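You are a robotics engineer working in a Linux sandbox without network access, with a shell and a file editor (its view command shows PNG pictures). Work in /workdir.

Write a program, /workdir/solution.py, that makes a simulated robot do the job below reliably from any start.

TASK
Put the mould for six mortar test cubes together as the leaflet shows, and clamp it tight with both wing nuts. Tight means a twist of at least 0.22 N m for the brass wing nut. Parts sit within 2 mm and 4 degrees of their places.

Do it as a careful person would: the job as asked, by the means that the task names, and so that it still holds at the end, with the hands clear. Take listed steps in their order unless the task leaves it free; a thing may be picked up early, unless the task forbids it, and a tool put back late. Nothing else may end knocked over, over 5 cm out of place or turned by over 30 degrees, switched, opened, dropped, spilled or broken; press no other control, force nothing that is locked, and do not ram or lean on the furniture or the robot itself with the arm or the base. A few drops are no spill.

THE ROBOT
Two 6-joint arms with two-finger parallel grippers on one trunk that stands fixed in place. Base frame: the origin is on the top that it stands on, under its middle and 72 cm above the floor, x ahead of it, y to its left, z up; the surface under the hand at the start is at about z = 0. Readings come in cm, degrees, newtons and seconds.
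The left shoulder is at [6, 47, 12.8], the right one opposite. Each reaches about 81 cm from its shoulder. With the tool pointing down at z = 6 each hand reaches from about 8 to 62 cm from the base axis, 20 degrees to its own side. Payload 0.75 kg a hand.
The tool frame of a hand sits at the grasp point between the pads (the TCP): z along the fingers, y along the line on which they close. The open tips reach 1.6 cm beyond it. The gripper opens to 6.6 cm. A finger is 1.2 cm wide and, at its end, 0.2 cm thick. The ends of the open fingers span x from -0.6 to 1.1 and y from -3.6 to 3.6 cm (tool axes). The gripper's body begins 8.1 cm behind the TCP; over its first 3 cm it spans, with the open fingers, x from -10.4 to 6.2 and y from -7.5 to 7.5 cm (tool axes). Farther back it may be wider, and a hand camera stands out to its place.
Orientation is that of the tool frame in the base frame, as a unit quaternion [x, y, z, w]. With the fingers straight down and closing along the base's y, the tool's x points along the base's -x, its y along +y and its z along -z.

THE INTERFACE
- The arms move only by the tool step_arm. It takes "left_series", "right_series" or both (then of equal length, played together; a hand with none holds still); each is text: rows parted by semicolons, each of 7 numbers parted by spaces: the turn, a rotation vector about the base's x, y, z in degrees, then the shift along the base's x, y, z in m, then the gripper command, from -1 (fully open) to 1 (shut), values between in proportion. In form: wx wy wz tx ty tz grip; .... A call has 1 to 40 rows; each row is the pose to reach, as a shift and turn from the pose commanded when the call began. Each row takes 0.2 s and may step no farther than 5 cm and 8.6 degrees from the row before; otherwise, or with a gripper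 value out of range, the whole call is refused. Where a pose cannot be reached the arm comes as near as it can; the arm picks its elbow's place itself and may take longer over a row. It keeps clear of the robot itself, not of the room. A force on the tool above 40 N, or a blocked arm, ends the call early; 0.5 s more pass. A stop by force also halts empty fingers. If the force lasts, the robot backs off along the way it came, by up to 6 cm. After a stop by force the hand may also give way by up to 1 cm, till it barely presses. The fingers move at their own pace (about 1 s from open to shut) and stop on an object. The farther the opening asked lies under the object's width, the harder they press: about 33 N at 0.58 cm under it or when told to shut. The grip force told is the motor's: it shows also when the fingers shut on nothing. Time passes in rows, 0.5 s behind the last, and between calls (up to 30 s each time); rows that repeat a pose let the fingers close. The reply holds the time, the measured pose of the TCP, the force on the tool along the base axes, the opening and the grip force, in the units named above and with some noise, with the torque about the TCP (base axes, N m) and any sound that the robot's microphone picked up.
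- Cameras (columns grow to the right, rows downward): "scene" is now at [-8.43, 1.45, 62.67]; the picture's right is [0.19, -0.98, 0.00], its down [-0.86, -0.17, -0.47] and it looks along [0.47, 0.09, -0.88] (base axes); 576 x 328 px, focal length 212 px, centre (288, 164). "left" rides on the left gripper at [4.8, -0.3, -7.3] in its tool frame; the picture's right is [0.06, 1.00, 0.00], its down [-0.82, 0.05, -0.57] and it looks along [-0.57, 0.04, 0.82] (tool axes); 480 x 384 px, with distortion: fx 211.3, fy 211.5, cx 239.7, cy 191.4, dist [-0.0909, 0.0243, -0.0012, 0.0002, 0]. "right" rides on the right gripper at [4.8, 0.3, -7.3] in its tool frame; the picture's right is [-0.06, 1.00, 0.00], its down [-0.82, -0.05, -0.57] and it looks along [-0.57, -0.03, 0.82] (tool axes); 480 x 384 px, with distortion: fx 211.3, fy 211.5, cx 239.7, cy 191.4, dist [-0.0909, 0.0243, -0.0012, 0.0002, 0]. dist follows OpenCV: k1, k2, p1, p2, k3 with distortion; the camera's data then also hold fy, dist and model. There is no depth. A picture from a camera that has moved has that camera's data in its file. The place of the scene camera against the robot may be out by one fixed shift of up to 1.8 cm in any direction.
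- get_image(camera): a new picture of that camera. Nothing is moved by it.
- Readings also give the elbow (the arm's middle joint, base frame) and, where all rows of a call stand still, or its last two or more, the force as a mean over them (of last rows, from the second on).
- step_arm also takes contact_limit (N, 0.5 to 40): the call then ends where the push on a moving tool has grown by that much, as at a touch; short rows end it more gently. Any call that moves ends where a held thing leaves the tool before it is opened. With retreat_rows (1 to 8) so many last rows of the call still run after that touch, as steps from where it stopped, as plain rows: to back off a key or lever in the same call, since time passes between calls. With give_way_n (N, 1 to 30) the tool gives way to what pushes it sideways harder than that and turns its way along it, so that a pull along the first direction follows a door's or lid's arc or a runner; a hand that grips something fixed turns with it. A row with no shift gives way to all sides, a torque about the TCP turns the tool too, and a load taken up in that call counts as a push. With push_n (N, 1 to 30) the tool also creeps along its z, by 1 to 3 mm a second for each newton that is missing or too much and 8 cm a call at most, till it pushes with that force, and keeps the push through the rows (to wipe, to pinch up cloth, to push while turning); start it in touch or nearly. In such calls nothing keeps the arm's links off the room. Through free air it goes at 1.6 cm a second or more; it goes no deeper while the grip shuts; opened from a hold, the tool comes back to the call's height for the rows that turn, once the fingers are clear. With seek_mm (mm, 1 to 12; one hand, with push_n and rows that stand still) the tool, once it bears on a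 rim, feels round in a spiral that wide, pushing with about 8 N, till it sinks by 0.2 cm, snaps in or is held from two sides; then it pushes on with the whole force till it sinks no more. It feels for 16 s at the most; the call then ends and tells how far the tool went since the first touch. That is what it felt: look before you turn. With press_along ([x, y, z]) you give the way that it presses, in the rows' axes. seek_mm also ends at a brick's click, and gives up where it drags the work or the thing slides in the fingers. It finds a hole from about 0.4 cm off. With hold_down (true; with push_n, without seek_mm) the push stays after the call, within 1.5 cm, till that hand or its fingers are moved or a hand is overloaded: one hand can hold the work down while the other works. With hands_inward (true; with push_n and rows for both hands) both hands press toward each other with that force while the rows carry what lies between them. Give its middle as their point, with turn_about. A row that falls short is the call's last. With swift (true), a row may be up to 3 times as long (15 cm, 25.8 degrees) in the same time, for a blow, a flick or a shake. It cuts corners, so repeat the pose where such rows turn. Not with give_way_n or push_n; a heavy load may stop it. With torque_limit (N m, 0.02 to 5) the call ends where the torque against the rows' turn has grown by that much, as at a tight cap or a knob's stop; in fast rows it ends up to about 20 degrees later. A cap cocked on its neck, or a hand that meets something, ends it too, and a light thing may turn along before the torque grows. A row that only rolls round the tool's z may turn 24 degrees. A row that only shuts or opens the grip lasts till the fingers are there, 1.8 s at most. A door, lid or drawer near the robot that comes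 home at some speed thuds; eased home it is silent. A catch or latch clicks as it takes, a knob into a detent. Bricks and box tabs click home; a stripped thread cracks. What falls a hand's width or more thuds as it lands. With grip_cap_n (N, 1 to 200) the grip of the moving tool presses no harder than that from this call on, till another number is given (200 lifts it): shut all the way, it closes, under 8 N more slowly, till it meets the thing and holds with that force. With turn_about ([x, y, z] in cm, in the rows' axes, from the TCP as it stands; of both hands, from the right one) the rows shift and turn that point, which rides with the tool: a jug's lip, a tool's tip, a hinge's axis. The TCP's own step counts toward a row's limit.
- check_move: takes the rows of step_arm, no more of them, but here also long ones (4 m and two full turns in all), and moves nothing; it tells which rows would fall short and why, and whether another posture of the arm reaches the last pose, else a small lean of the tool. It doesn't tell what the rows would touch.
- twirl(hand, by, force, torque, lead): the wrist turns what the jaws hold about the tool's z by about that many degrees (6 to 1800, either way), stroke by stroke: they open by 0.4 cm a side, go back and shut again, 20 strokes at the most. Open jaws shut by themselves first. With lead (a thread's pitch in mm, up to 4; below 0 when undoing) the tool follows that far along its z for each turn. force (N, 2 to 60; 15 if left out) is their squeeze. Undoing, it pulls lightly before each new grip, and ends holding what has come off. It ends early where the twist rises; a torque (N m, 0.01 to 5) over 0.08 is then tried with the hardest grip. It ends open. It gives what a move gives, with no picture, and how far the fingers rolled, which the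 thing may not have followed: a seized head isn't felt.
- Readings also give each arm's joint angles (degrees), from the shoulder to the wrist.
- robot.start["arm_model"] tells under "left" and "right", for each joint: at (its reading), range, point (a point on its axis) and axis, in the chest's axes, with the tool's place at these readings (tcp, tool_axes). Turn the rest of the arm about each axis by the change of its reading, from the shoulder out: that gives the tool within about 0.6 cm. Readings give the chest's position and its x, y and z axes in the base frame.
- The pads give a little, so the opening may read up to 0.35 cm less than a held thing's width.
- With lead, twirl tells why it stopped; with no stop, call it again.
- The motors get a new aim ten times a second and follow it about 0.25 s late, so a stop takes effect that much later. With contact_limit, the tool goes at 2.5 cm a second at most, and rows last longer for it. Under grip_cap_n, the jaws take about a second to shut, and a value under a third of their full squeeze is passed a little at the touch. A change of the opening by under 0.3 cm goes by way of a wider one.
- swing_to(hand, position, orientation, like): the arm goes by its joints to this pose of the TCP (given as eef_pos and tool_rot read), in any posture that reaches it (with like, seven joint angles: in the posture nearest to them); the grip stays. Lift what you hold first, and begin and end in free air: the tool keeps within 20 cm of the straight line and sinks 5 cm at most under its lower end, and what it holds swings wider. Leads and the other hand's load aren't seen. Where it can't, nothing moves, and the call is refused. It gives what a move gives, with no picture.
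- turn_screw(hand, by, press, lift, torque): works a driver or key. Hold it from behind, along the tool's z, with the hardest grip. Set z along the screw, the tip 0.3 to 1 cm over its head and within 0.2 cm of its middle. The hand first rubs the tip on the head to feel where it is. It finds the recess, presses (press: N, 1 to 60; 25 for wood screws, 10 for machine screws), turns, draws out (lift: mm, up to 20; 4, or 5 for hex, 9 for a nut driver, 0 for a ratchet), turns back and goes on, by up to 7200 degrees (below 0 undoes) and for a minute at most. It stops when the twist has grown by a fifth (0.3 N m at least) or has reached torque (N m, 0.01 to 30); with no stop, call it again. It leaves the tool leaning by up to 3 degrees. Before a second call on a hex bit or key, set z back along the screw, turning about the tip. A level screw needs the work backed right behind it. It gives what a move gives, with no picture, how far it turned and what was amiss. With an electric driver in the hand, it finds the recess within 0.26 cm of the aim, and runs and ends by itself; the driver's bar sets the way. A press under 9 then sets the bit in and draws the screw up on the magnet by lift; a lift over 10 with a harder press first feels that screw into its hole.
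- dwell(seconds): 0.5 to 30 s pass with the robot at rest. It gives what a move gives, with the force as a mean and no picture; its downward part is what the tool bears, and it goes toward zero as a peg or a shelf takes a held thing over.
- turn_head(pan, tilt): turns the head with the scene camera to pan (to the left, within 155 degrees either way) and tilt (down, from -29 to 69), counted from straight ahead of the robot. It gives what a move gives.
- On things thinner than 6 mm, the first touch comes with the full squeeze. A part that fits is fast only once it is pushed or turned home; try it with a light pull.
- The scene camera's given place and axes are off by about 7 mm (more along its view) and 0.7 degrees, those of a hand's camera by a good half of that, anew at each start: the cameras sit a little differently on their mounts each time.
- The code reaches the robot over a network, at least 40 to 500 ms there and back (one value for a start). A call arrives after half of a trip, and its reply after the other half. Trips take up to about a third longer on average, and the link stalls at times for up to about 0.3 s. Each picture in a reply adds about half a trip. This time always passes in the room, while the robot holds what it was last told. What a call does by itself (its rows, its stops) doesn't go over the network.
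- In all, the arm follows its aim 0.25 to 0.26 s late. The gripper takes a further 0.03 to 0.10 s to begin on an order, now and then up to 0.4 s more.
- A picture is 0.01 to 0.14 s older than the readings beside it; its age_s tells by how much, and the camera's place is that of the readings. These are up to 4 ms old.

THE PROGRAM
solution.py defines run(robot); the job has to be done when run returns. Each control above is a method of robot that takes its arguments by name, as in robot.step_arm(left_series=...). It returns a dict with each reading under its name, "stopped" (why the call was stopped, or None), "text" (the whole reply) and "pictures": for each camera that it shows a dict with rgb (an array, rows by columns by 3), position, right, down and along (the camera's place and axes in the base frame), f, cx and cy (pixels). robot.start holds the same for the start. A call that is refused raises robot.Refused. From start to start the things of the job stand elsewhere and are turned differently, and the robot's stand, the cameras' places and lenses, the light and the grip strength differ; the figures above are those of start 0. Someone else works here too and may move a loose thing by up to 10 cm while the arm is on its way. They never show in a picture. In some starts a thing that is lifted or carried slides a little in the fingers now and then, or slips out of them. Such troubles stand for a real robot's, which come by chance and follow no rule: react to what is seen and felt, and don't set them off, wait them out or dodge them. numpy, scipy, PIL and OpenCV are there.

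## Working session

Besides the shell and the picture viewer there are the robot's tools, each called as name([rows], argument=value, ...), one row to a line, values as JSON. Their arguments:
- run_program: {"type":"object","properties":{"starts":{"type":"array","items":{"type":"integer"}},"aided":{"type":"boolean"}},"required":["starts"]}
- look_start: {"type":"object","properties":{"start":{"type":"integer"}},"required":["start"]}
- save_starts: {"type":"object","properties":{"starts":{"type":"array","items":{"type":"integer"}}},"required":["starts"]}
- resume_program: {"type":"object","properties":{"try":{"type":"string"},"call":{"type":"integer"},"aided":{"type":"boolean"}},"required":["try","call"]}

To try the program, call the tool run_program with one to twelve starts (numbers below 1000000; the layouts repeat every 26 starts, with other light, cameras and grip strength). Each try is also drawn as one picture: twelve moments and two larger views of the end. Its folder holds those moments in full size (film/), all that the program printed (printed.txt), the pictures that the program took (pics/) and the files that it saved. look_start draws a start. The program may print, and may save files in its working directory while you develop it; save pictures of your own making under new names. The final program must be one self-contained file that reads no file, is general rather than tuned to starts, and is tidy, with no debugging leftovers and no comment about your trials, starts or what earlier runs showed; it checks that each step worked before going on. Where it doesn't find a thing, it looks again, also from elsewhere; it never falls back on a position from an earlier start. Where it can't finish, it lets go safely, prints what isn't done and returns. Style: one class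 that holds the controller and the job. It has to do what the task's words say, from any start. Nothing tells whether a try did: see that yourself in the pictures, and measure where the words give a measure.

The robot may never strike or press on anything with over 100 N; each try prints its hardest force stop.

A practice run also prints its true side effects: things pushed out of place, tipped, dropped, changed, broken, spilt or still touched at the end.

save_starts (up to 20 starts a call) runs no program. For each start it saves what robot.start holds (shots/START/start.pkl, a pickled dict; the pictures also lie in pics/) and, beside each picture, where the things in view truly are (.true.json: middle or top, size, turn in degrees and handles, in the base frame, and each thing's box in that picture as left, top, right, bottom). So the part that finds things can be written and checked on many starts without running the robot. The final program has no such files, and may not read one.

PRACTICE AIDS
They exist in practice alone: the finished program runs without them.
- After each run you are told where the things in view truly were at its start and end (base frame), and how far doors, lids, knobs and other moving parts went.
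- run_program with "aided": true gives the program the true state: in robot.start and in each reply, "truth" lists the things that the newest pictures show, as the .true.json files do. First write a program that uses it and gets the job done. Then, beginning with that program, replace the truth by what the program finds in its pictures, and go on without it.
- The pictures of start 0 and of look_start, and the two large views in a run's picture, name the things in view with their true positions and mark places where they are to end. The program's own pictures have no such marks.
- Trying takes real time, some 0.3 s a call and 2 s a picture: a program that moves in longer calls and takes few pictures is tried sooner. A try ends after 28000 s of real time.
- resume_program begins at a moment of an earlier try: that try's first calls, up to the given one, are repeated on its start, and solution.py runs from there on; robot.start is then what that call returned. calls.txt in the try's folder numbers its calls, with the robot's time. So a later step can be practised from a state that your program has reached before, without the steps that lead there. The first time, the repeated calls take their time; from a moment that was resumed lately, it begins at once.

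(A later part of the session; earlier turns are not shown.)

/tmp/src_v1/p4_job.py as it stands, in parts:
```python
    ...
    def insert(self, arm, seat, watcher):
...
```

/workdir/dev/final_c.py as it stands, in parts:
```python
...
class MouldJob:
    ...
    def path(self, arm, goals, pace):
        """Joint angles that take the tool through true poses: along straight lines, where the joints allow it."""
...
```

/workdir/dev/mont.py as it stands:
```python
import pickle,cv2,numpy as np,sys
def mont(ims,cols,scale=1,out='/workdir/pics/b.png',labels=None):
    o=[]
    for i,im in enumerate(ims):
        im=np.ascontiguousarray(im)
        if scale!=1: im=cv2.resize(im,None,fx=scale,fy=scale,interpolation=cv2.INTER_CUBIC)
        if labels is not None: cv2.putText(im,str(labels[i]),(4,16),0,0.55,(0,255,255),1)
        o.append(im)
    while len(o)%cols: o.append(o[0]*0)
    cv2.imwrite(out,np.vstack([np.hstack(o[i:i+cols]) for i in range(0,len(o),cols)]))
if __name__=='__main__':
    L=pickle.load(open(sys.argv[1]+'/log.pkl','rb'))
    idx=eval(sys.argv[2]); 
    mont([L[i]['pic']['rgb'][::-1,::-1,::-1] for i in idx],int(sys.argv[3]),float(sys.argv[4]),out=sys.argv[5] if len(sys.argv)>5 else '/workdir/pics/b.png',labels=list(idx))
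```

View /workdir/runs/041_start31010/film.png

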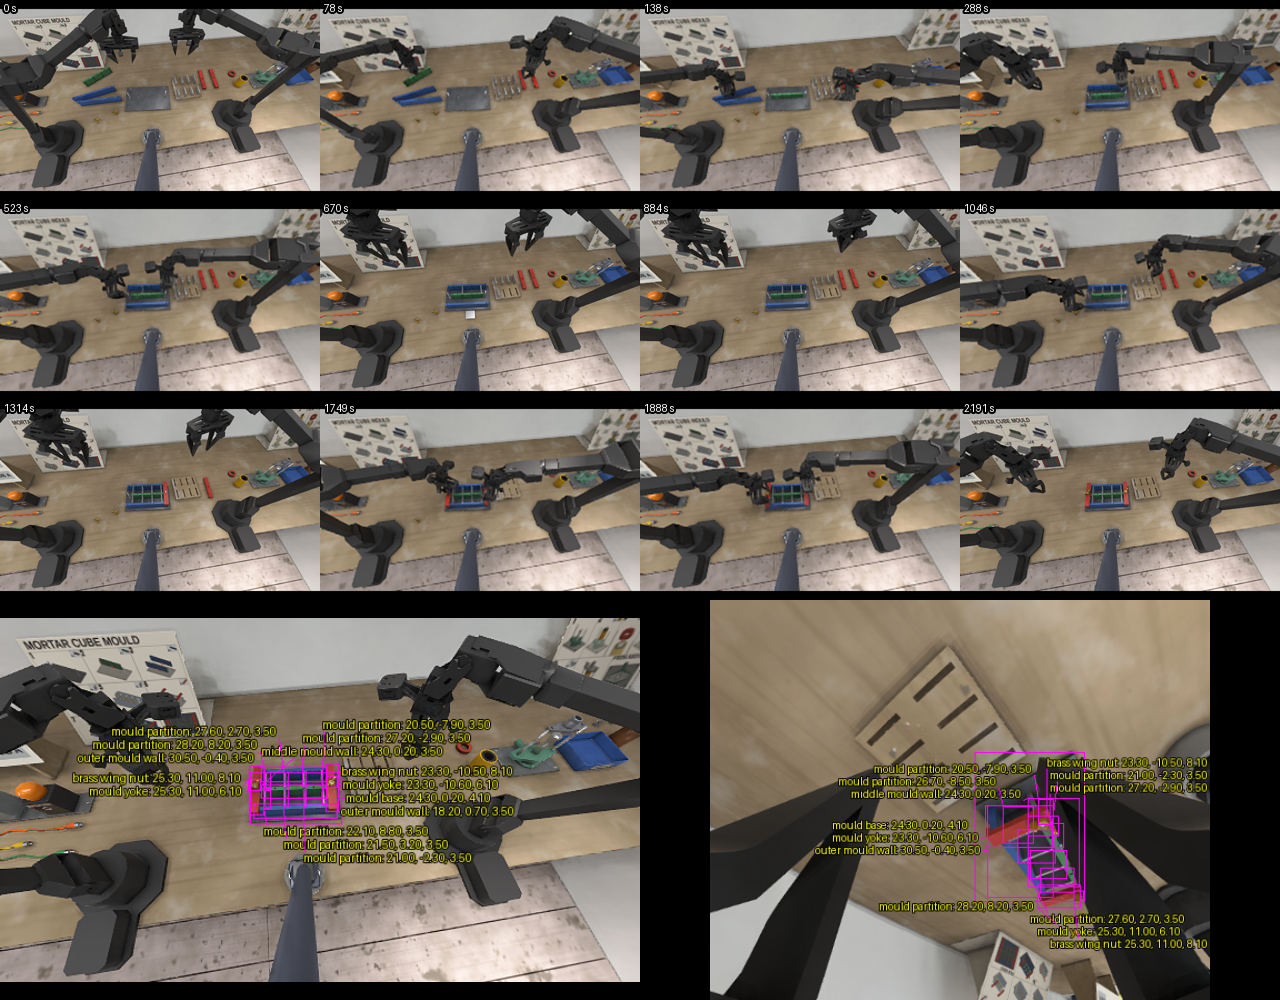

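View /workdir/pics/b.png

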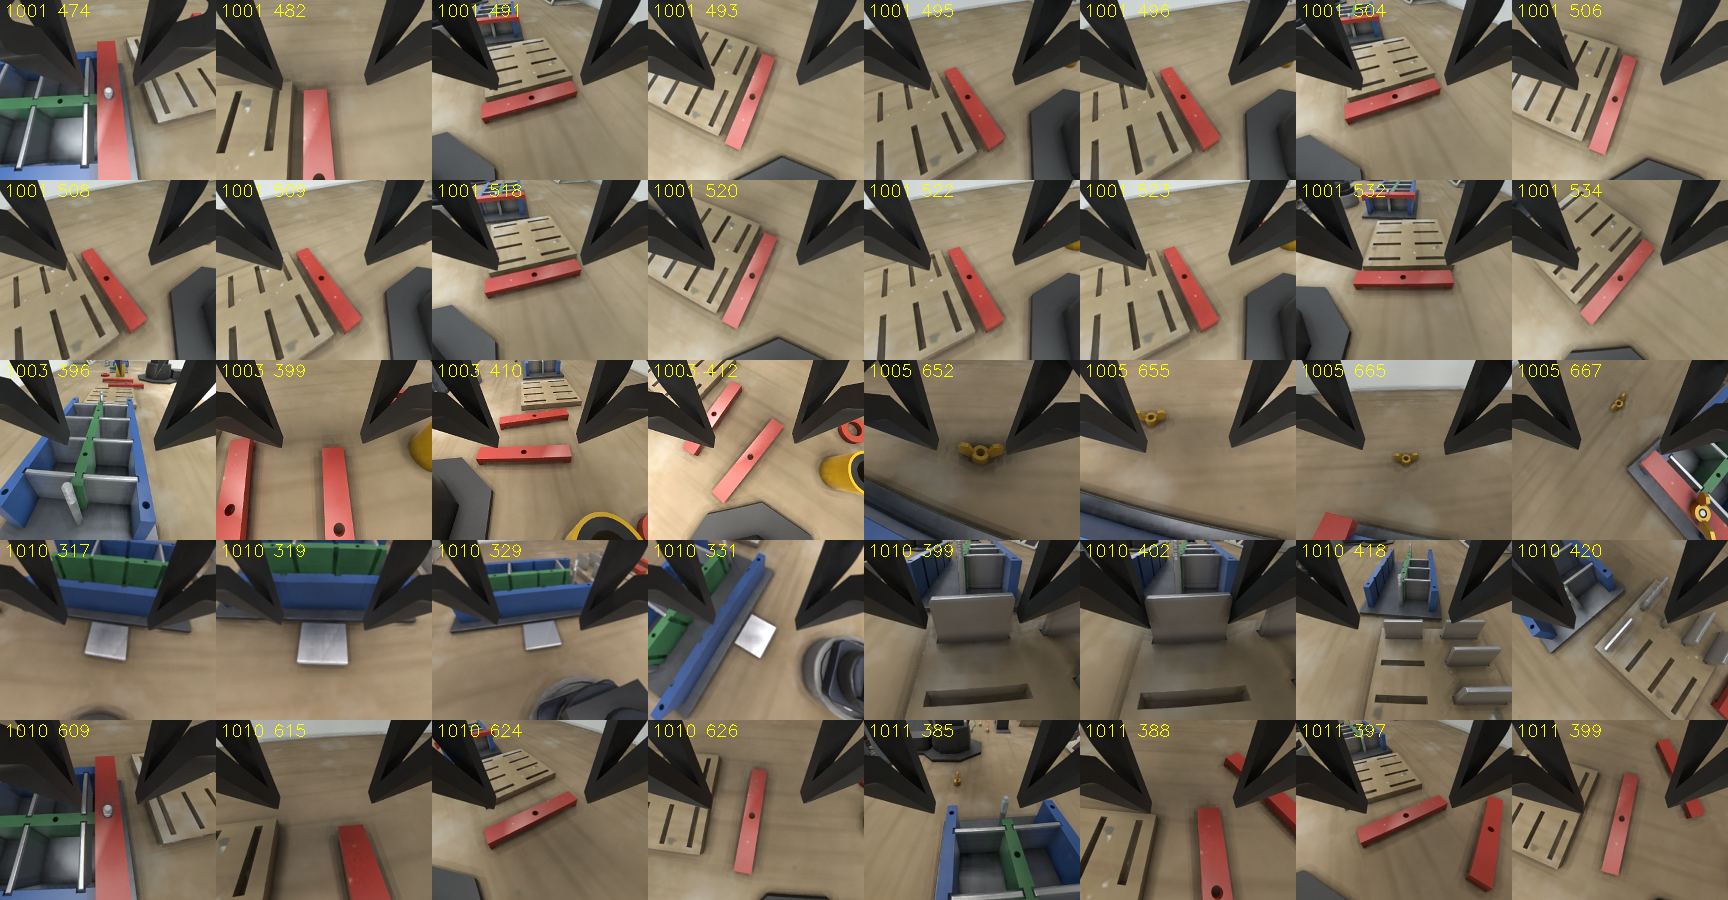

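View /workdir/runs/041_start31007/film.png

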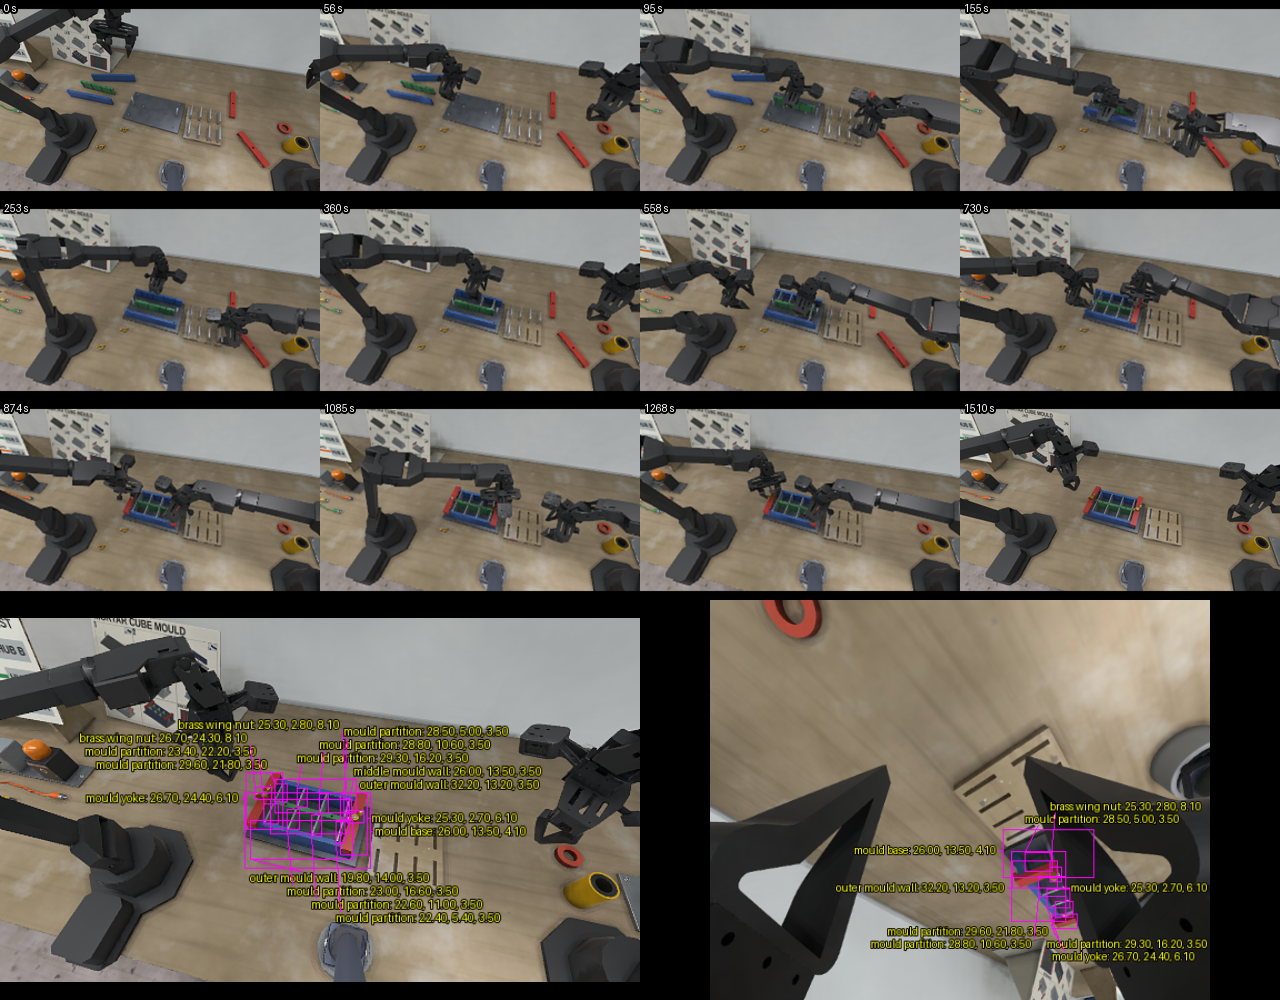

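```bash
cd /workdir; cat > dev/around.py <<'E'
import sys,cv2,glob; sys.path.insert(0,'/workdir/dev')
from mont import mont
ims=[];lab=[]
num=lambda f:int(f.split('/')[-1].split('_')[0])
for spec in sys.argv[1:]:
    run,a,b=spec.split(':'); r='/workdir/runs/'+run
    C=[l.split() for l in open(r+'/calls.txt')]
    fs=[f for f in sorted(glob.glob(r+'/pics/*.png'),key=num) if num(f)>0]; gi=[int(c[0]) for c in C if c[3]=='get_image']
    print(run,' '.join(f'{c[0]}:{c[3][:4]}@{c[1]}' for c in C[int(a)-1:int(b)]))
    for g,f in zip(gi,fs):
        if int(a)<=g<=int(b) and 'scene' not in f: ims.append(cv2.imread(f)[::-1,::-1][54:,40:440].copy()); lab.append(f'{run[-4:]} {g} {f.split("_")[-1][0]}')
mont(ims,8,0.55,labels=lab)
E
python3 dev/around.py 041_start31010:240:319 041_start31005:640:657
```

```text
041_start31010 240:get_@502.1 241:step@504.8 242:get_@505.2 243:get_@506.0 244:step@509.1 245:step@510.7 246:step@512.3 247:step@515.4 248:get_@515.9 249:step@518.7 250:get_@519.2 251:get_@520.0 252:step@523.0 253:step@524.5 254:step@526.1 255:step@529.1 256:get_@529.5 257:step@533.3 258:get_@533.8 259:step@535.8 260:step@538.5 261:get_@539.0 262:get_@539.7 263:step@543.5 264:get_@544.0 265:step@547.5 266:get_@547.9 267:step@551.0 268:get_@551.4 269:step@553.4 270:step@555.5 271:get_@555.9 272:step@558.9 273:get_@559.3 274:step@562.9 275:step@568.0 276:get_@568.5 277:step@572.0 278:get_@572.5 279:step@574.4 280:get_@574.8 281:get_@575.7 282:step@578.4 283:step@580.0 284:step@581.5 285:step@584.5 286:get_@585.0 287:step@587.7 288:get_@588.2 289:get_@588.9 290:step@591.8 291:step@594.1 292:step@595.7 293:step@598.9 294:get_@599.4 295:step@602.1 296:get_@602.5 297:get_@603.2 298:step@606.1 299:step@607.8 300:step@609.3 301:step@612.2 302:get_@612.7 303:step@615.4 304:get_@615.8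 305:get_@616.5 306:step@623.2 307:step@629.0 308:get_@629.4 309:step@632.1 310:step@634.8 311:step@636.3 312:step@639.1 313:get_@639.5 314:step@645.1 315:step@651.6 316:step@654.4 317:get_@654.8 318:step@658.2 319:get_@658.6
041_start31005 640:step@1154.4 641:get_@1154.6 642:step@1157.3 643:get_@1157.5 644:step@1161.2 645:step@1167.4 646:step@1169.2 647:get_@1169.4 648:step@1171.8 649:step@1174.2 650:step@1176.3 651:step@1178.9 652:get_@1179.2 653:step@1184.6 654:step@1189.6 655:get_@1189.8 656:step@1194.4 657:step@1199.4
```

View /workdir/pics/b.png

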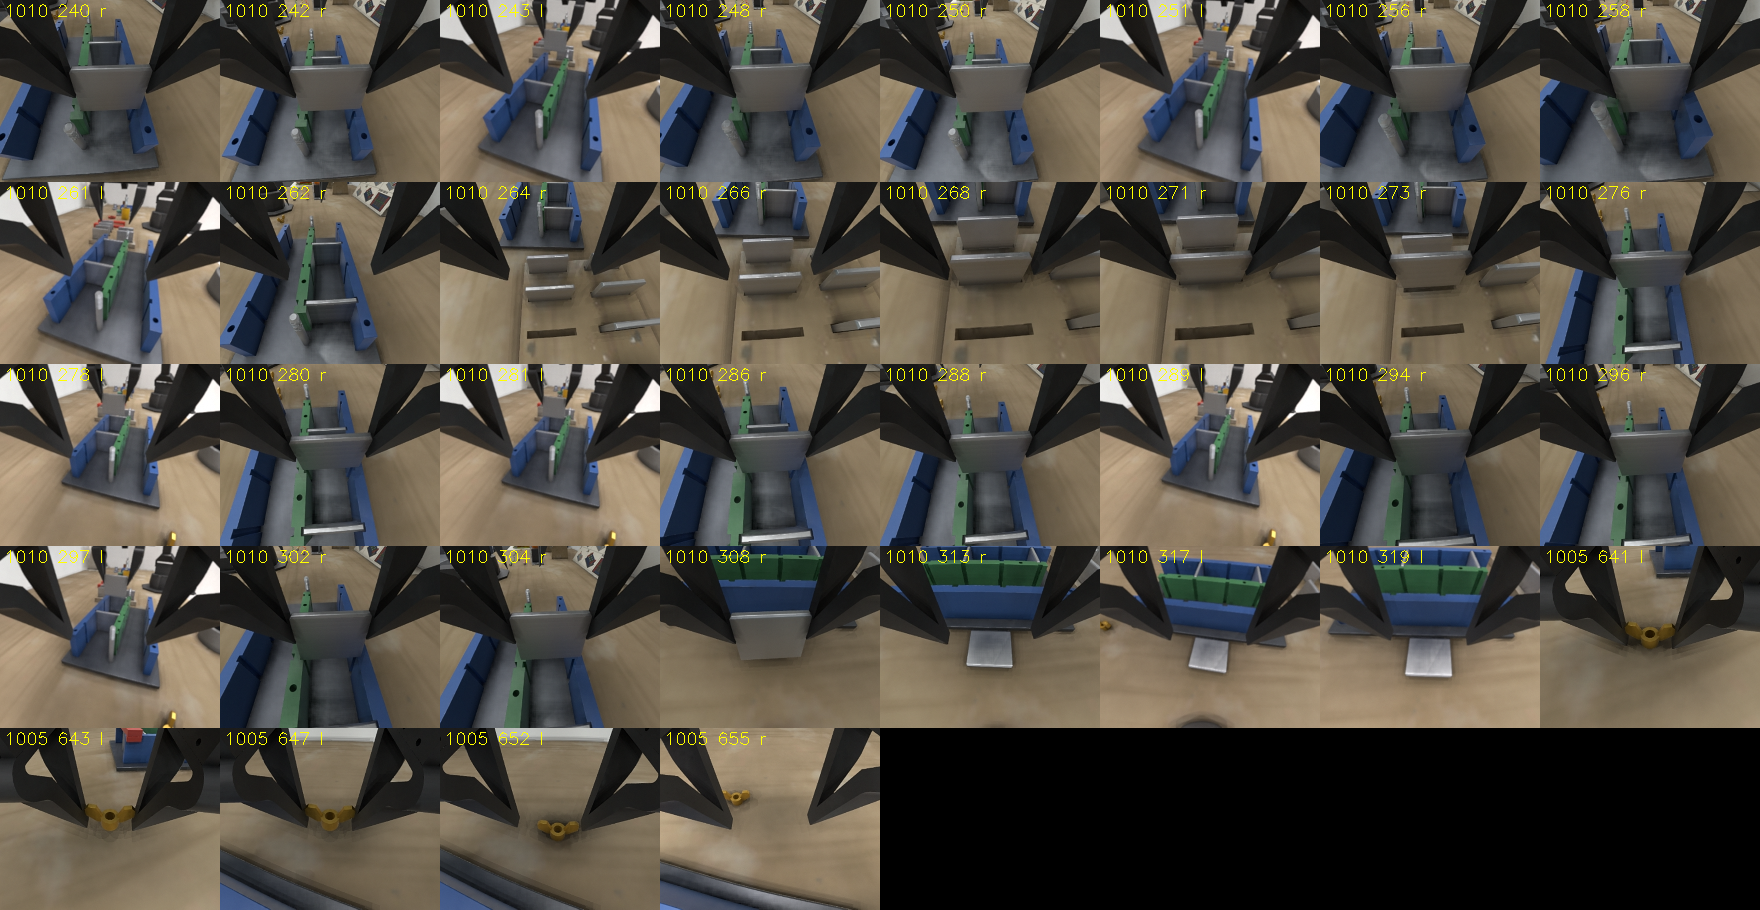

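```bash
cd /workdir; grep -nE "open\(|pickle|truth|imwrite|imread|np\.save|np\.load|sleep|start ?[0-9]|trial|debug|TODO|earlier" solution.py; grep -nE "^class |^def run|print\(|^import|^from" solution.py; grep -c "#" solution.py; tail -32 solution.py
```

```text
8:from contextlib import suppress
9:from itertools import combinations, islice, product
10:from types import SimpleNamespace as Record
12:import cv2
13:import numpy as np
14:from scipy.spatial import ConvexHull, cKDTree
15:from scipy.spatial.transform import Rotation
629:class MouldJob:
2085:            print('The mould is put together and both wing nuts are tight.')
2087:            print(f'Stopped, as {trouble}. Not done: {", ".join(name for name, _ in steps)}.')
2091:def run(robot):
14
        self.fill('yoke', both_ways(0, -STUD_Y, YOKE_FOOT) + both_ways(0, STUD_Y, YOKE_FOOT))

    def fit_nuts(self):
        self.fill('nut', both_ways(0, -STUD_Y, NUT_FOOT) + both_ways(0, STUD_Y, NUT_FOOT))

    def withdraw(self):
        """Put down whatever is still held, open the hands and take them clear of the mould."""
        for arm in self.arms.values():
            with suppress(Exception):
                if arm.load:
                    self.put_aside(arm)
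            with suppress(Exception):
                if not arm.load:
                    self.set_fingers(arm, WIDE_OPEN)
                    self.park(arm)

    def run(self):
        steps = [('finding the parts', self.prepare), ('the walls', self.fit_walls),
                 ('the partitions', self.fit_partitions), ('the yokes', self.fit_yokes),
                 ('the wing nuts', self.fit_nuts)]
        try:
            while steps:
                steps[0][1]()
                steps.pop(0)
            print('The mould is put together and both wing nuts are tight.')
        except Exception as trouble:
            print(f'Stopped, as {trouble}. Not done: {", ".join(name for name, _ in steps)}.')
        self.withdraw()


def run(robot):
    MouldJob(robot).run()
```

run_program(starts=[31012,31013,31014,31015,31016,31017,31018,31019,31020,31021,31022,31023])

```text
start 31012: the program ran to its end; ended at 1585 s after 886 calls; force stops 0; side effects: none; picture: runs/042_start31012/film.png
truly, at the start (base frame, cm): mould base middle [26.2, -0.3, 4.1], turned -81.0 degrees; outer mould wall middle [22.6, 29.8, 2.5], turned -84.0 degrees; outer mould wall middle [36.8, 28.2, 2.5], turned -87.0 degrees; middle mould wall middle [28.6, 31.2, 2.5], turned -89.0 degrees; mould partition middle [19.2, -18.7, 2.9], turned -90.0 degrees; mould partition middle [19.2, -22.9, 2.9], turned -90.0 degrees; mould partition middle [19.2, -27.1, 2.9], turned -90.0 degrees; mould partition middle [19.2, -31.3, 2.9], turned -90.0 degrees; mould partition middle [27.8, -18.7, 2.9], turned -90.0 degrees; mould partition middle [27.8, -22.9, 2.9], turned -90.0 degrees; mould partition middle [27.8, -27.1, 2.9], turned -90.0 degrees; mould partition middle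 [27.8, -31.3, 2.9], turned -90.0 degrees; mould yoke middle [25.5, -37.3, 0.9], turned -78.0 degrees; mould yoke middle [37.3, -46.2, 0.9], turned -104.0 degrees; brass wing nut middle [7.2, 15.5, 1.2], turned -85.0 degrees; brass wing nut middle [16.6, 20.3, 1.2], turned -94.0 degrees
truly, at the end (base frame, cm): mould base middle [26.2, -0.3, 4.1], turned -81.0 degrees; outer mould wall middle [20.0, -1.2, 3.5], turned -81.0 degrees; outer mould wall middle [32.3, 0.7, 3.5], turned 99.0 degrees; middle mould wall middle [26.2, -0.3, 3.5], turned -81.0 degrees; mould partition middle [27.9, 8.5, 3.5], turned -81.0 degrees; mould partition middle [28.8, 3.0, 3.5], turned -81.0 degrees; mould partition middle [29.6, -2.5, 3.5], turned -81.0 degrees; mould partition middle [30.6, -8.1, 3.5], turned -81.0 degrees; mould partition middle [21.8, 7.5, 3.5], turned -81.0 degrees; mould partition middle [22.6, 2.0, 3.5], turned -82.0 degrees; mould partition middle [23.5, -3.5, 3.5], turned -81.0 degrees; mould partition middle [24.4, -9.1, 3.5], turned -82.0 degrees; mould yoke middle [27.8, -10.9, 6.1], turned -81.0 degrees; mould yoke middle [24.4, 10.4, 6.1], turned 99.0 degrees; brass wing nut middle [27.8, -11.0, 8.1], turned -29.0 degrees; brass wing nut middle [24.5, 10.4, 8.1], turned 150.0 degrees
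The mould is put together and both wing nuts are tight.

start 31013: the program ran to its end; ended at 1569 s after 844 calls; force stops 0; side effects: none; picture: runs/042_start31013/film.png
truly, at the start (base frame, cm): mould base middle [30.1, -1.1, 4.1], turned -91.0 degrees; outer mould wall middle [29.6, 29.9, 2.5], turned -88.0 degrees; outer mould wall middle [41.7, 28.6, 2.5], turned -86.0 degrees; middle mould wall middle [36.9, 26.7, 2.5], turned -87.0 degrees; mould partition middle [24.2, -18.7, 2.9], turned -90.0 degrees; mould partition middle [24.2, -22.9, 2.9], turned -90.0 degrees; mould partition middle [24.2, -27.1, 2.9], turned -90.0 degrees; mould partition middle [24.2, -31.3, 2.9], turned -90.0 degrees; mould partition middle [32.8, -18.7, 2.9], turned -90.0 degrees; mould partition middle [32.8, -22.9, 2.9], turned -90.0 degrees; mould partition middle [32.8, -27.1, 2.9], turned -90.0 degrees; mould partition middle [32.8, -31.3, 2.9], turned -90.0 degrees; mould yoke middle [29.6, -38.3, 0.9], turned -89.0 degrees; mould yoke middle [36.0, -45.0, 0.9], turned -109.0 degrees; brass wing nut middle [14.1, 8.3, 1.2], turned -108.0 degrees; brass wing nut middle [14.0, 22.2, 1.2], turned -60.0 degrees
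truly, at the end (base frame, cm): mould base middle [30.1, -1.1, 4.1], turned -91.0 degrees; outer mould wall middle [23.8, -0.9, 3.5], turned -91.0 degrees; outer mould wall middle [36.2, -1.1, 3.5], turned 89.0 degrees; middle mould wall middle [30.0, -1.0, 3.5], turned -91.0 degrees; mould partition middle [33.3, 7.3, 3.5], turned -92.0 degrees; mould partition middle [33.2, 1.7, 3.5], turned -91.0 degrees; mould partition middle [33.0, -3.9, 3.5], turned -91.0 degrees; mould partition middle [33.0, -9.5, 3.5], turned -91.0 degrees; mould partition middle [27.2, 7.4, 3.5], turned -91.0 degrees; mould partition middle [27.0, 1.8, 3.5], turned -91.0 degrees; mould partition middle [26.9, -3.8, 3.5], turned -91.0 degrees; mould partition middle [26.7, -9.4, 3.5], turned -91.0 degrees; mould yoke middle [30.2, 9.7, 6.1], turned 88.0 degrees; mould yoke middle [29.8, -11.9, 6.1], turned -91.0 degrees; brass wing nut middle [29.8, -11.9, 8.1], turned -42.0 degrees; brass wing nut middle [30.3, 9.7, 8.1], turned 136.0 degrees
The mould is put together and both wing nuts are tight.

start 31014: the program ran to its end; ended at 1301 s after 788 calls; force stops 0; side effects: none; picture: runs/042_start31014/film.png
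truly, at the start (base frame, cm): mould base middle [30.6, -0.2, 4.1], turned -95.0 degrees; outer mould wall middle [16.9, 25.2, 2.5], turned -100.0 degrees; outer mould wall middle [27.9, 33.3, 2.5], turned -77.0 degrees; middle mould wall middle [35.4, 34.4, 2.5], turned -90.0 degrees; mould partition middle [24.2, -18.7, 2.9], turned -90.0 degrees; mould partition middle [24.2, -22.9, 2.9], turned -90.0 degrees; mould partition middle [24.2, -27.1, 2.9], turned -90.0 degrees; mould partition middle [24.2, -31.3, 2.9], turned -90.0 degrees; mould partition middle [32.8, -18.7, 2.9], turned -90.0 degrees; mould partition middle [32.8, -22.9, 2.9], turned -90.0 degrees; mould partition middle [32.8, -27.1, 2.9], turned -90.0 degrees; mould partition middle [32.8, -31.3, 2.9], turned -90.0 degrees; mould yoke middle [29.1, -37.0, 0.9], turned -95.0 degrees; mould yoke middle [46.2, -31.4, 0.9], turned -77.0 degrees; brass wing nut middle [31.5, 17.7, 1.2], turned -115.0 degrees; brass wing nut middle [22.1, 28.3, 1.2], turned -84.0 degrees
truly, at the end (base frame, cm): mould base middle [30.6, -0.2, 4.1], turned -95.0 degrees; outer mould wall middle [36.8, -0.8, 3.5], turned 85.0 degrees; outer mould wall middle [24.5, 0.3, 3.5], turned -95.0 degrees; middle mould wall middle [30.6, -0.3, 3.5], turned -95.0 degrees; mould partition middle [34.4, 7.8, 3.5], turned -96.0 degrees; mould partition middle [33.9, 2.3, 3.5], turned -95.0 degrees; mould partition middle [33.5, -3.3, 3.5], turned -95.0 degrees; mould partition middle [33.0, -8.9, 3.5], turned -95.0 degrees; mould partition middle [28.3, 8.4, 3.5], turned -96.0 degrees; mould partition middle [27.8, 2.8, 3.5], turned -95.0 degrees; mould partition middle [27.4, -2.8, 3.5], turned -95.0 degrees; mould partition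 middle [26.8, -8.3, 3.5], turned -95.0 degrees; mould yoke middle [29.7, -11.0, 6.1], turned -95.0 degrees; mould yoke middle [31.5, 10.6, 6.1], turned 85.0 degrees; brass wing nut middle [29.7, -11.0, 8.1], turned -41.0 degrees; brass wing nut middle [31.6, 10.5, 8.1], turned 135.0 degrees
The mould is put together and both wing nuts are tight.

start 31015: the program ran to its end; ended at 1241 s after 756 calls; force stops 0; side effects: none; picture: runs/042_start31015/film.png
truly, at the start (base frame, cm): mould base middle [29.6, -1.2, 4.1], turned -97.0 degrees; outer mould wall middle [27.8, 31.4, 2.5], turned -99.0 degrees; outer mould wall middle [34.4, 33.8, 2.5], turned -87.0 degrees; middle mould wall middle [40.2, 25.9, 2.5], turned -92.0 degrees; mould partition middle [24.2, -18.7, 2.9], turned -90.0 degrees; mould partition middle [24.2, -22.9, 2.9], turned -90.0 degrees; mould partition middle [24.2, -27.1, 2.9], turned -90.0 degrees; mould partition middle [24.2, -31.3, 2.9], turned -90.0 degrees; mould partition middle [32.8, -18.7, 2.9], turned -90.0 degrees; mould partition middle [32.8, -22.9, 2.9], turned -90.0 degrees; mould partition middle [32.8, -27.1, 2.9], turned -90.0 degrees; mould partition middle [32.8, -31.3, 2.9], turned -90.0 degrees; mould yoke middle [29.7, -36.4, 0.9], turned -87.0 degrees; mould yoke middle [38.3, -43.6, 0.9], turned -79.0 degrees; brass wing nut middle [11.8, 8.3, 1.2], turned -58.0 degrees; brass wing nut middle [14.1, 24.6, 1.2], turned -93.0 degrees
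truly, at the end (base frame, cm): mould base middle [29.6, -1.2, 4.1], turned -97.0 degrees; outer mould wall middle [35.8, -1.9, 3.5], turned 83.0 degrees; outer mould wall middle [23.4, -0.4, 3.5], turned -97.0 degrees; middle mould wall middle [29.6, -1.1, 3.5], turned -97.0 degrees; mould partition middle [33.7, 6.8, 3.5], turned -97.0 degrees; mould partition middle [33.0, 1.3, 3.5], turned -97.0 degrees; mould partition middle [32.4, -4.3, 3.5], turned -97.0 degrees; mould partition middle [31.7, -9.9, 3.5], turned -97.0 degrees; mould partition middle [27.6, 7.6, 3.5], turned -97.0 degrees; mould partition middle [26.9, 2.0, 3.5], turned -97.0 degrees; mould partition middle [26.2, -3.5, 3.5], turned -97.0 degrees; mould partition middle [25.6, -9.1, 3.5], turned -97.0 degrees; mould yoke middle [28.4, -11.8, 6.1], turned -97.0 degrees; mould yoke middle [30.8, 9.6, 6.1], turned 83.0 degrees; brass wing nut middle [28.3, -11.9, 8.1], turned -48.0 degrees; brass wing nut middle [30.8, 9.6, 8.1], turned 127.0 degrees
The mould is put together and both wing nuts are tight.

start 31016: the program ran to its end; ended at 1604 s after 886 calls; force stops 0; side effects: none; picture: runs/042_start31016/film.png
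truly, at the start (base frame, cm): mould base middle [25.5, 10.6, 4.1], turned -85.0 degrees; outer mould wall middle [26.3, 39.6, 2.5], turned -86.0 degrees; outer mould wall middle [34.7, 39.8, 2.5], turned -90.0 degrees; middle mould wall middle [48.5, 36.3, 2.5], turned -99.0 degrees; mould partition middle [24.2, -8.7, 2.9], turned -90.0 degrees; mould partition middle [24.2, -12.9, 2.9], turned -90.0 degrees; mould partition middle [24.2, -17.1, 2.9], turned -90.0 degrees; mould partition middle [24.2, -21.3, 2.9], turned -90.0 degrees; mould partition middle [32.8, -8.7, 2.9], turned -90.0 degrees; mould partition middle [32.8, -12.9, 2.9], turned -90.0 degrees; mould partition middle [32.8, -17.1, 2.9], turned -90.0 degrees; mould partition middle [32.8, -21.3, 2.9], turned -90.0 degrees; mould yoke middle [26.9, -28.0, 0.9], turned -94.0 degrees; mould yoke middle [21.1, -36.1, 0.9], turned -109.0 degrees; brass wing nut middle [19.4, 29.0, 1.2], turned -99.0 degrees; brass wing nut middle [18.6, 40.4, 1.2], turned -120.0 degrees
truly, at the end (base frame, cm): mould base middle [25.5, 10.6, 4.1], turned -85.0 degrees; outer mould wall middle [31.7, 11.1, 3.5], turned 95.0 degrees; outer mould wall middle [19.3, 10.0, 3.5], turned -86.0 degrees; middle mould wall middle [25.5, 10.6, 3.5], turned -86.0 degrees; mould partition middle [27.9, 19.2, 3.5], turned -85.0 degrees; mould partition middle [28.4, 13.6, 3.5], turned -85.0 degrees; mould partition middle [28.8, 8.0, 3.5], turned -85.0 degrees; mould partition middle [29.3, 2.5, 3.5], turned -85.0 degrees; mould partition middle [21.8, 18.7, 3.5], turned -85.0 degrees; mould partition middle [22.1, 13.1, 3.5], turned -85.0 degrees; mould partition middle [22.6, 7.5, 3.5], turned -85.0 degrees; mould partition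 middle [23.1, 1.9, 3.5], turned -86.0 degrees; mould yoke middle [26.4, -0.2, 6.1], turned -86.0 degrees; mould yoke middle [24.6, 21.4, 6.1], turned -85.0 degrees; brass wing nut middle [24.6, 21.3, 8.1], turned 140.0 degrees; brass wing nut middle [26.4, -0.2, 8.1], turned -36.0 degrees
The mould is put together and both wing nuts are tight.

start 31017: the program ran to its end; ended at 1767 s after 914 calls; force stops 0; side effects: none; picture: runs/042_start31017/film.png
truly, at the start (base frame, cm): mould base middle [26.9, 0.9, 4.1], turned -82.0 degrees; outer mould wall middle [28.4, 32.4, 2.5], turned -86.0 degrees; outer mould wall middle [42.8, 30.2, 2.5], turned -90.0 degrees; middle mould wall middle [47.0, 28.3, 2.5], turned -83.0 degrees; mould partition middle [24.2, -18.7, 2.9], turned -90.0 degrees; mould partition middle [24.2, -22.9, 2.9], turned -90.0 degrees; mould partition middle [24.2, -27.1, 2.9], turned -90.0 degrees; mould partition middle [24.2, -31.3, 2.9], turned -90.0 degrees; mould partition middle [32.8, -18.7, 2.9], turned -90.0 degrees; mould partition middle [32.8, -22.9, 2.9], turned -90.0 degrees; mould partition middle [32.8, -27.1, 2.9], turned -90.0 degrees; mould partition middle [32.8, -31.3, 2.9], turned -90.0 degrees; mould yoke middle [27.1, -37.3, 0.9], turned -85.0 degrees; mould yoke middle [25.0, -44.3, 0.9], turned -94.0 degrees; brass wing nut middle [17.7, 21.3, 1.2], turned -111.0 degrees; brass wing nut middle [10.1, 23.2, 1.2], turned -111.0 degrees
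truly, at the end (base frame, cm): mould base middle [26.9, 0.9, 4.1], turned -82.0 degrees; outer mould wall middle [33.1, 1.7, 3.5], turned 98.0 degrees; outer mould wall middle [20.8, -0.1, 3.5], turned -82.0 degrees; middle mould wall middle [26.9, 0.8, 3.5], turned -82.0 degrees; mould partition middle [28.7, 9.6, 3.5], turned -82.0 degrees; mould partition middle [29.6, 4.0, 3.5], turned -82.0 degrees; mould partition middle [30.4, -1.5, 3.5], turned -82.0 degrees; mould partition middle [31.2, -7.0, 3.5], turned -82.0 degrees; mould partition middle [22.6, 8.7, 3.5], turned -82.0 degrees; mould partition middle [23.5, 3.1, 3.5], turned -82.0 degrees; mould partition middle [24.2, -2.4, 3.5], turned -82.0 degrees; mould partition middle [25.1, -7.9, 3.5], turned -82.0 degrees; mould yoke middle [25.4, 11.6, 6.1], turned 98.0 degrees; mould yoke middle [28.4, -9.8, 6.1], turned -81.0 degrees; brass wing nut middle [25.4, 11.5, 8.1], turned 146.0 degrees; brass wing nut middle [28.4, -9.8, 8.1], turned -28.0 degrees
The mould is put together and both wing nuts are tight.

start 31018: the program ran to its end; ended at 1365 s after 882 calls; force stops 0; side effects: none; picture: runs/042_start31018/film.png
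truly, at the start (base frame, cm): mould base middle [27.7, 5.7, 4.1], turned -86.0 degrees; outer mould wall middle [23.7, 33.4, 2.5], turned -95.0 degrees; outer mould wall middle [28.0, 35.4, 2.5], turned -93.0 degrees; middle mould wall middle [36.3, 34.4, 2.5], turned -87.0 degrees; mould partition middle [19.2, -13.7, 2.9], turned -90.0 degrees; mould partition middle [19.2, -17.9, 2.9], turned -90.0 degrees; mould partition middle [19.2, -22.1, 2.9], turned -90.0 degrees; mould partition middle [19.2, -26.3, 2.9], turned -90.0 degrees; mould partition middle [27.8, -13.7, 2.9], turned -90.0 degrees; mould partition middle [27.8, -17.9, 2.9], turned -90.0 degrees; mould partition middle [27.8, -22.1, 2.9], turned -90.0 degrees; mould partition middle [27.8, -26.3, 2.9], turned -90.0 degrees; mould yoke middle [16.0, -32.6, 0.9], turned -95.0 degrees; mould yoke middle [33.3, -36.9, 0.9], turned -66.0 degrees; brass wing nut middle [12.1, 17.9, 1.2], turned -114.0 degrees; brass wing nut middle [12.4, 34.5, 1.2], turned -118.0 degrees
truly, at the end (base frame, cm): mould base middle [27.7, 5.7, 4.1], turned -86.0 degrees; outer mould wall middle [21.5, 5.2, 3.5], turned -86.0 degrees; outer mould wall middle [33.9, 6.1, 3.5], turned 94.0 degrees; middle mould wall middle [27.7, 5.7, 3.5], turned -86.0 degrees; mould partition middle [30.3, 14.3, 3.5], turned -86.0 degrees; mould partition middle [30.7, 8.7, 3.5], turned -86.0 degrees; mould partition middle [31.1, 3.1, 3.5], turned -86.0 degrees; mould partition middle [31.5, -2.5, 3.5], turned -86.0 degrees; mould partition middle [24.0, 13.8, 3.5], turned -85.0 degrees; mould partition middle [24.4, 8.2, 3.5], turned -86.0 degrees; mould partition middle [24.8, 2.6, 3.5], turned -86.0 degrees; mould partition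 middle [25.2, -3.0, 3.5], turned -86.0 degrees; mould yoke middle [28.5, -5.0, 6.1], turned 94.0 degrees; mould yoke middle [26.9, 16.4, 6.1], turned 94.0 degrees; brass wing nut middle [26.9, 16.5, 8.1], turned 145.0 degrees; brass wing nut middle [28.5, -5.1, 8.1], turned -41.0 degrees
The mould is put together and both wing nuts are tight.

start 31019: the program ran to its end; ended at 1554 s after 840 calls; force stops 0; side effects: none; picture: runs/042_start31019/film.png
truly, at the start (base frame, cm): mould base middle [20.7, -1.4, 4.1], turned -90.0 degrees; outer mould wall middle [24.0, 27.5, 2.5], turned -90.0 degrees; outer mould wall middle [39.0, 18.4, 2.5], turned -97.0 degrees; middle mould wall middle [27.9, 32.7, 2.5], turned -89.0 degrees; mould partition middle [19.2, -18.7, 2.9], turned -90.0 degrees; mould partition middle [19.2, -22.9, 2.9], turned -90.0 degrees; mould partition middle [19.2, -27.1, 2.9], turned -90.0 degrees; mould partition middle [19.2, -31.3, 2.9], turned -90.0 degrees; mould partition middle [27.8, -18.7, 2.9], turned -90.0 degrees; mould partition middle [27.8, -22.9, 2.9], turned -90.0 degrees; mould partition middle [27.8, -27.1, 2.9], turned -90.0 degrees; mould partition middle [27.8, -31.3, 2.9], turned -90.0 degrees; mould yoke middle [21.1, -36.4, 0.9], turned -94.0 degrees; mould yoke middle [25.2, -47.5, 0.9], turned -101.0 degrees; brass wing nut middle [10.4, 20.7, 1.2], turned -127.0 degrees; brass wing nut middle [4.6, 19.2, 1.2], turned -126.0 degrees
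truly, at the end (base frame, cm): mould base middle [20.7, -1.4, 4.1], turned -90.0 degrees; outer mould wall middle [14.5, -1.4, 3.5], turned -90.0 degrees; outer mould wall middle [26.9, -1.3, 3.5], turned 90.0 degrees; middle mould wall middle [20.7, -1.3, 3.5], turned -90.0 degrees; mould partition middle [23.7, 7.1, 3.5], turned -90.0 degrees; mould partition middle [23.8, 1.5, 3.5], turned -90.0 degrees; mould partition middle [23.8, -4.1, 3.5], turned -90.0 degrees; mould partition middle [23.8, -9.7, 3.5], turned -90.0 degrees; mould partition middle [17.6, 7.0, 3.5], turned -89.0 degrees; mould partition middle [17.6, 1.4, 3.5], turned -90.0 degrees; mould partition middle [17.7, -4.2, 3.5], turned -90.0 degrees; mould partition middle [17.6, -9.8, 3.5], turned -90.0 degrees; mould yoke middle [20.7, 9.5, 6.1], turned 91.0 degrees; mould yoke middle [20.7, -12.2, 6.1], turned -90.0 degrees; brass wing nut middle [20.8, -12.2, 8.1], turned 142.0 degrees; brass wing nut middle [20.6, 9.4, 8.1], turned 137.0 degrees
The mould is put together and both wing nuts are tight.

start 31020: the program ran to its end; ended at 1738 s after 940 calls; force stops 0; side effects: none; picture: runs/042_start31020/film.png
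truly, at the start (base frame, cm): mould base middle [31.6, -0.7, 4.1], turned -97.0 degrees; outer mould wall middle [27.0, 31.6, 2.5], turned -92.0 degrees; outer mould wall middle [42.4, 29.2, 2.5], turned -83.0 degrees; middle mould wall middle [33.1, 30.8, 2.5], turned -86.0 degrees; mould partition middle [24.2, -18.7, 2.9], turned -90.0 degrees; mould partition middle [24.2, -22.9, 2.9], turned -90.0 degrees; mould partition middle [24.2, -27.1, 2.9], turned -90.0 degrees; mould partition middle [24.2, -31.3, 2.9], turned -90.0 degrees; mould partition middle [32.8, -18.7, 2.9], turned -90.0 degrees; mould partition middle [32.8, -22.9, 2.9], turned -90.0 degrees; mould partition middle [32.8, -27.1, 2.9], turned -90.0 degrees; mould partition middle [32.8, -31.3, 2.9], turned -90.0 degrees; mould yoke middle [39.1, -37.5, 0.9], turned -89.0 degrees; mould yoke middle [35.5, -46.6, 0.9], turned -102.0 degrees; brass wing nut middle [13.6, 15.9, 1.2], turned -112.0 degrees; brass wing nut middle [19.0, 18.8, 1.2], turned -76.0 degrees
truly, at the end (base frame, cm): mould base middle [31.6, -0.7, 4.1], turned -97.0 degrees; outer mould wall middle [25.4, 0.1, 3.5], turned -97.0 degrees; outer mould wall middle [37.8, -1.5, 3.5], turned 83.0 degrees; middle mould wall middle [31.6, -0.7, 3.5], turned 83.0 degrees; mould partition middle [35.8, 7.2, 3.5], turned -97.0 degrees; mould partition middle [35.1, 1.7, 3.5], turned -98.0 degrees; mould partition middle [34.4, -3.9, 3.5], turned -97.0 degrees; mould partition middle [33.7, -9.4, 3.5], turned -97.0 degrees; mould partition middle [29.7, 8.0, 3.5], turned -98.0 degrees; mould partition middle [28.9, 2.5, 3.5], turned -98.0 degrees; mould partition middle [28.2, -3.1, 3.5], turned -98.0 degrees; mould partition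 middle [27.4, -8.6, 3.5], turned -98.0 degrees; mould yoke middle [33.0, 10.1, 6.1], turned 82.0 degrees; mould yoke middle [30.2, -11.5, 6.1], turned -97.0 degrees; brass wing nut middle [30.2, -11.4, 8.1], turned -51.0 degrees; brass wing nut middle [32.9, 10.0, 8.1], turned 130.0 degrees
The mould is put together and both wing nuts are tight.

start 31021: the program ran to its end; ended at 1699 s after 888 calls; force stops 0; side effects: none; picture: runs/042_start31021/film.png
truly, at the start (base frame, cm): mould base middle [26.0, -0.3, 4.1], turned -81.0 degrees; outer mould wall middle [21.9, 30.3, 2.5], turned -92.0 degrees; outer mould wall middle [37.4, 28.4, 2.5], turned -88.0 degrees; middle mould wall middle [31.0, 33.8, 2.5], turned -107.0 degrees; mould partition middle [19.2, -18.7, 2.9], turned -90.0 degrees; mould partition middle [19.2, -22.9, 2.9], turned -90.0 degrees; mould partition middle [19.2, -27.1, 2.9], turned -90.0 degrees; mould partition middle [19.2, -31.3, 2.9], turned -90.0 degrees; mould partition middle [27.8, -18.7, 2.9], turned -90.0 degrees; mould partition middle [27.8, -22.9, 2.9], turned -90.0 degrees; mould partition middle [27.8, -27.1, 2.9], turned -90.0 degrees; mould partition middle [27.8, -31.3, 2.9], turned -90.0 degrees; mould yoke middle [20.7, -38.1, 0.9], turned -94.0 degrees; mould yoke middle [37.5, -44.0, 0.9], turned -80.0 degrees; brass wing nut middle [10.4, 8.6, 1.2], turned -56.0 degrees; brass wing nut middle [6.7, 20.5, 1.2], turned -82.0 degrees
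truly, at the end (base frame, cm): mould base middle [26.0, -0.3, 4.1], turned -81.0 degrees; outer mould wall middle [19.9, -1.3, 3.5], turned -81.0 degrees; outer mould wall middle [32.2, 0.7, 3.5], turned 99.0 degrees; middle mould wall middle [26.0, -0.3, 3.5], turned -80.0 degrees; mould partition middle [27.7, 8.4, 3.5], turned -81.0 degrees; mould partition middle [28.7, 2.9, 3.5], turned -81.0 degrees; mould partition middle [29.6, -2.5, 3.5], turned -81.0 degrees; mould partition middle [30.5, -8.1, 3.5], turned -81.0 degrees; mould partition middle [21.6, 7.4, 3.5], turned -81.0 degrees; mould partition middle [22.5, 1.9, 3.5], turned -81.0 degrees; mould partition middle [23.5, -3.5, 3.5], turned -81.0 degrees; mould partition middle [24.4, -9.1, 3.5], turned -81.0 degrees; mould yoke middle [27.8, -11.0, 6.1], turned -80.0 degrees; mould yoke middle [24.2, 10.4, 6.1], turned 100.0 degrees; brass wing nut middle [24.3, 10.4, 8.1], turned 152.0 degrees; brass wing nut middle [27.8, -10.9, 8.1], turned 144.0 degrees
The mould is put together and both wing nuts are tight.

start 31022: the program ran to its end; ended at 1415 s after 804 calls; force stops 0; side effects: none; picture: runs/042_start31022/film.png
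truly, at the start (base frame, cm): mould base middle [25.5, 10.5, 4.1], turned -99.0 degrees; outer mould wall middle [41.5, 35.2, 2.5], turned -89.0 degrees; outer mould wall middle [29.2, 41.5, 2.5], turned -104.0 degrees; middle mould wall middle [45.7, 29.1, 2.5], turned -90.0 degrees; mould partition middle [24.2, -8.7, 2.9], turned -90.0 degrees; mould partition middle [24.2, -12.9, 2.9], turned -90.0 degrees; mould partition middle [24.2, -17.1, 2.9], turned -90.0 degrees; mould partition middle [24.2, -21.3, 2.9], turned -90.0 degrees; mould partition middle [32.8, -8.7, 2.9], turned -90.0 degrees; mould partition middle [32.8, -12.9, 2.9], turned -90.0 degrees; mould partition middle [32.8, -17.1, 2.9], turned -90.0 degrees; mould partition middle [32.8, -21.3, 2.9], turned -90.0 degrees; mould yoke middle [32.3, -27.2, 0.9], turned -88.0 degrees; mould yoke middle [35.0, -33.5, 0.9], turned -82.0 degrees; brass wing nut middle [12.4, 26.2, 1.2], turned -73.0 degrees; brass wing nut middle [21.0, 40.8, 1.2], turned -127.0 degrees
truly, at the end (base frame, cm): mould base middle [25.5, 10.5, 4.1], turned -99.0 degrees; outer mould wall middle [19.4, 11.5, 3.5], turned -99.0 degrees; outer mould wall middle [31.6, 9.5, 3.5], turned 81.0 degrees; middle mould wall middle [25.5, 10.5, 3.5], turned -99.0 degrees; mould partition middle [29.9, 18.3, 3.5], turned -99.0 degrees; mould partition middle [29.0, 12.8, 3.5], turned -99.0 degrees; mould partition middle [28.1, 7.3, 3.5], turned -99.0 degrees; mould partition middle [27.3, 1.7, 3.5], turned -99.0 degrees; mould partition middle [23.7, 19.3, 3.5], turned -99.0 degrees; mould partition middle [22.9, 13.8, 3.5], turned -99.0 degrees; mould partition middle [22.0, 8.2, 3.5], turned -99.0 degrees; mould partition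 middle [21.1, 2.7, 3.5], turned -99.0 degrees; mould yoke middle [27.2, 21.2, 6.1], turned 81.0 degrees; mould yoke middle [23.7, -0.2, 6.1], turned -99.0 degrees; brass wing nut middle [23.8, -0.2, 8.1], turned -52.0 degrees; brass wing nut middle [27.2, 21.2, 8.1], turned 127.0 degrees
The mould is put together and both wing nuts are tight.

start 31023: the program ran to its end; ended at 1498 s after 791 calls; force stops 0; side effects: none; picture: runs/042_start31023/film.png
truly, at the start (base frame, cm): mould base middle [30.4, 0.2, 4.1], turned -103.0 degrees; outer mould wall middle [25.8, 29.6, 2.5], turned -93.0 degrees; outer mould wall middle [32.7, 29.2, 2.5], turned -89.0 degrees; middle mould wall middle [44.8, 27.6, 2.5], turned -60.0 degrees; mould partition middle [24.2, -18.7, 2.9], turned -90.0 degrees; mould partition middle [24.2, -22.9, 2.9], turned -90.0 degrees; mould partition middle [24.2, -27.1, 2.9], turned -90.0 degrees; mould partition middle [24.2, -31.3, 2.9], turned -90.0 degrees; mould partition middle [32.8, -18.7, 2.9], turned -90.0 degrees; mould partition middle [32.8, -22.9, 2.9], turned -90.0 degrees; mould partition middle [32.8, -27.1, 2.9], turned -90.0 degrees; mould partition middle [32.8, -31.3, 2.9], turned -90.0 degrees; mould yoke middle [28.0, -38.1, 0.9], turned -84.0 degrees; mould yoke middle [24.7, -45.7, 0.9], turned -113.0 degrees; brass wing nut middle [15.5, 17.0, 1.2], turned -118.0 degrees; brass wing nut middle [10.3, 21.4, 1.2], turned -99.0 degrees
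truly, at the end (base frame, cm): mould base middle [30.4, 0.2, 4.1], turned -103.0 degrees; outer mould wall middle [36.5, -1.2, 3.5], turned 77.0 degrees; outer mould wall middle [24.4, 1.5, 3.5], turned -103.0 degrees; middle mould wall middle [30.4, 0.1, 3.5], turned -103.0 degrees; mould partition middle [35.3, 7.6, 3.5], turned -103.0 degrees; mould partition middle [34.1, 2.2, 3.5], turned -103.0 degrees; mould partition middle [32.8, -3.3, 3.5], turned -103.0 degrees; mould partition middle [31.6, -8.7, 3.5], turned -103.0 degrees; mould partition middle [29.3, 9.0, 3.5], turned -103.0 degrees; mould partition middle [28.0, 3.5, 3.5], turned -103.0 degrees; mould partition middle [26.8, -1.9, 3.5], turned -103.0 degrees; mould partition middle [25.6, -7.4, 3.5], turned -103.0 degrees; mould yoke middle [32.7, 10.8, 6.1], turned 77.0 degrees; mould yoke middle [28.0, -10.4, 6.1], turned -103.0 degrees; brass wing nut middle [32.8, 10.7, 8.1], turned 121.0 degrees; brass wing nut middle [28.1, -10.3, 8.1], turned 130.0 degrees
The mould is put together and both wing nuts are tight.
```

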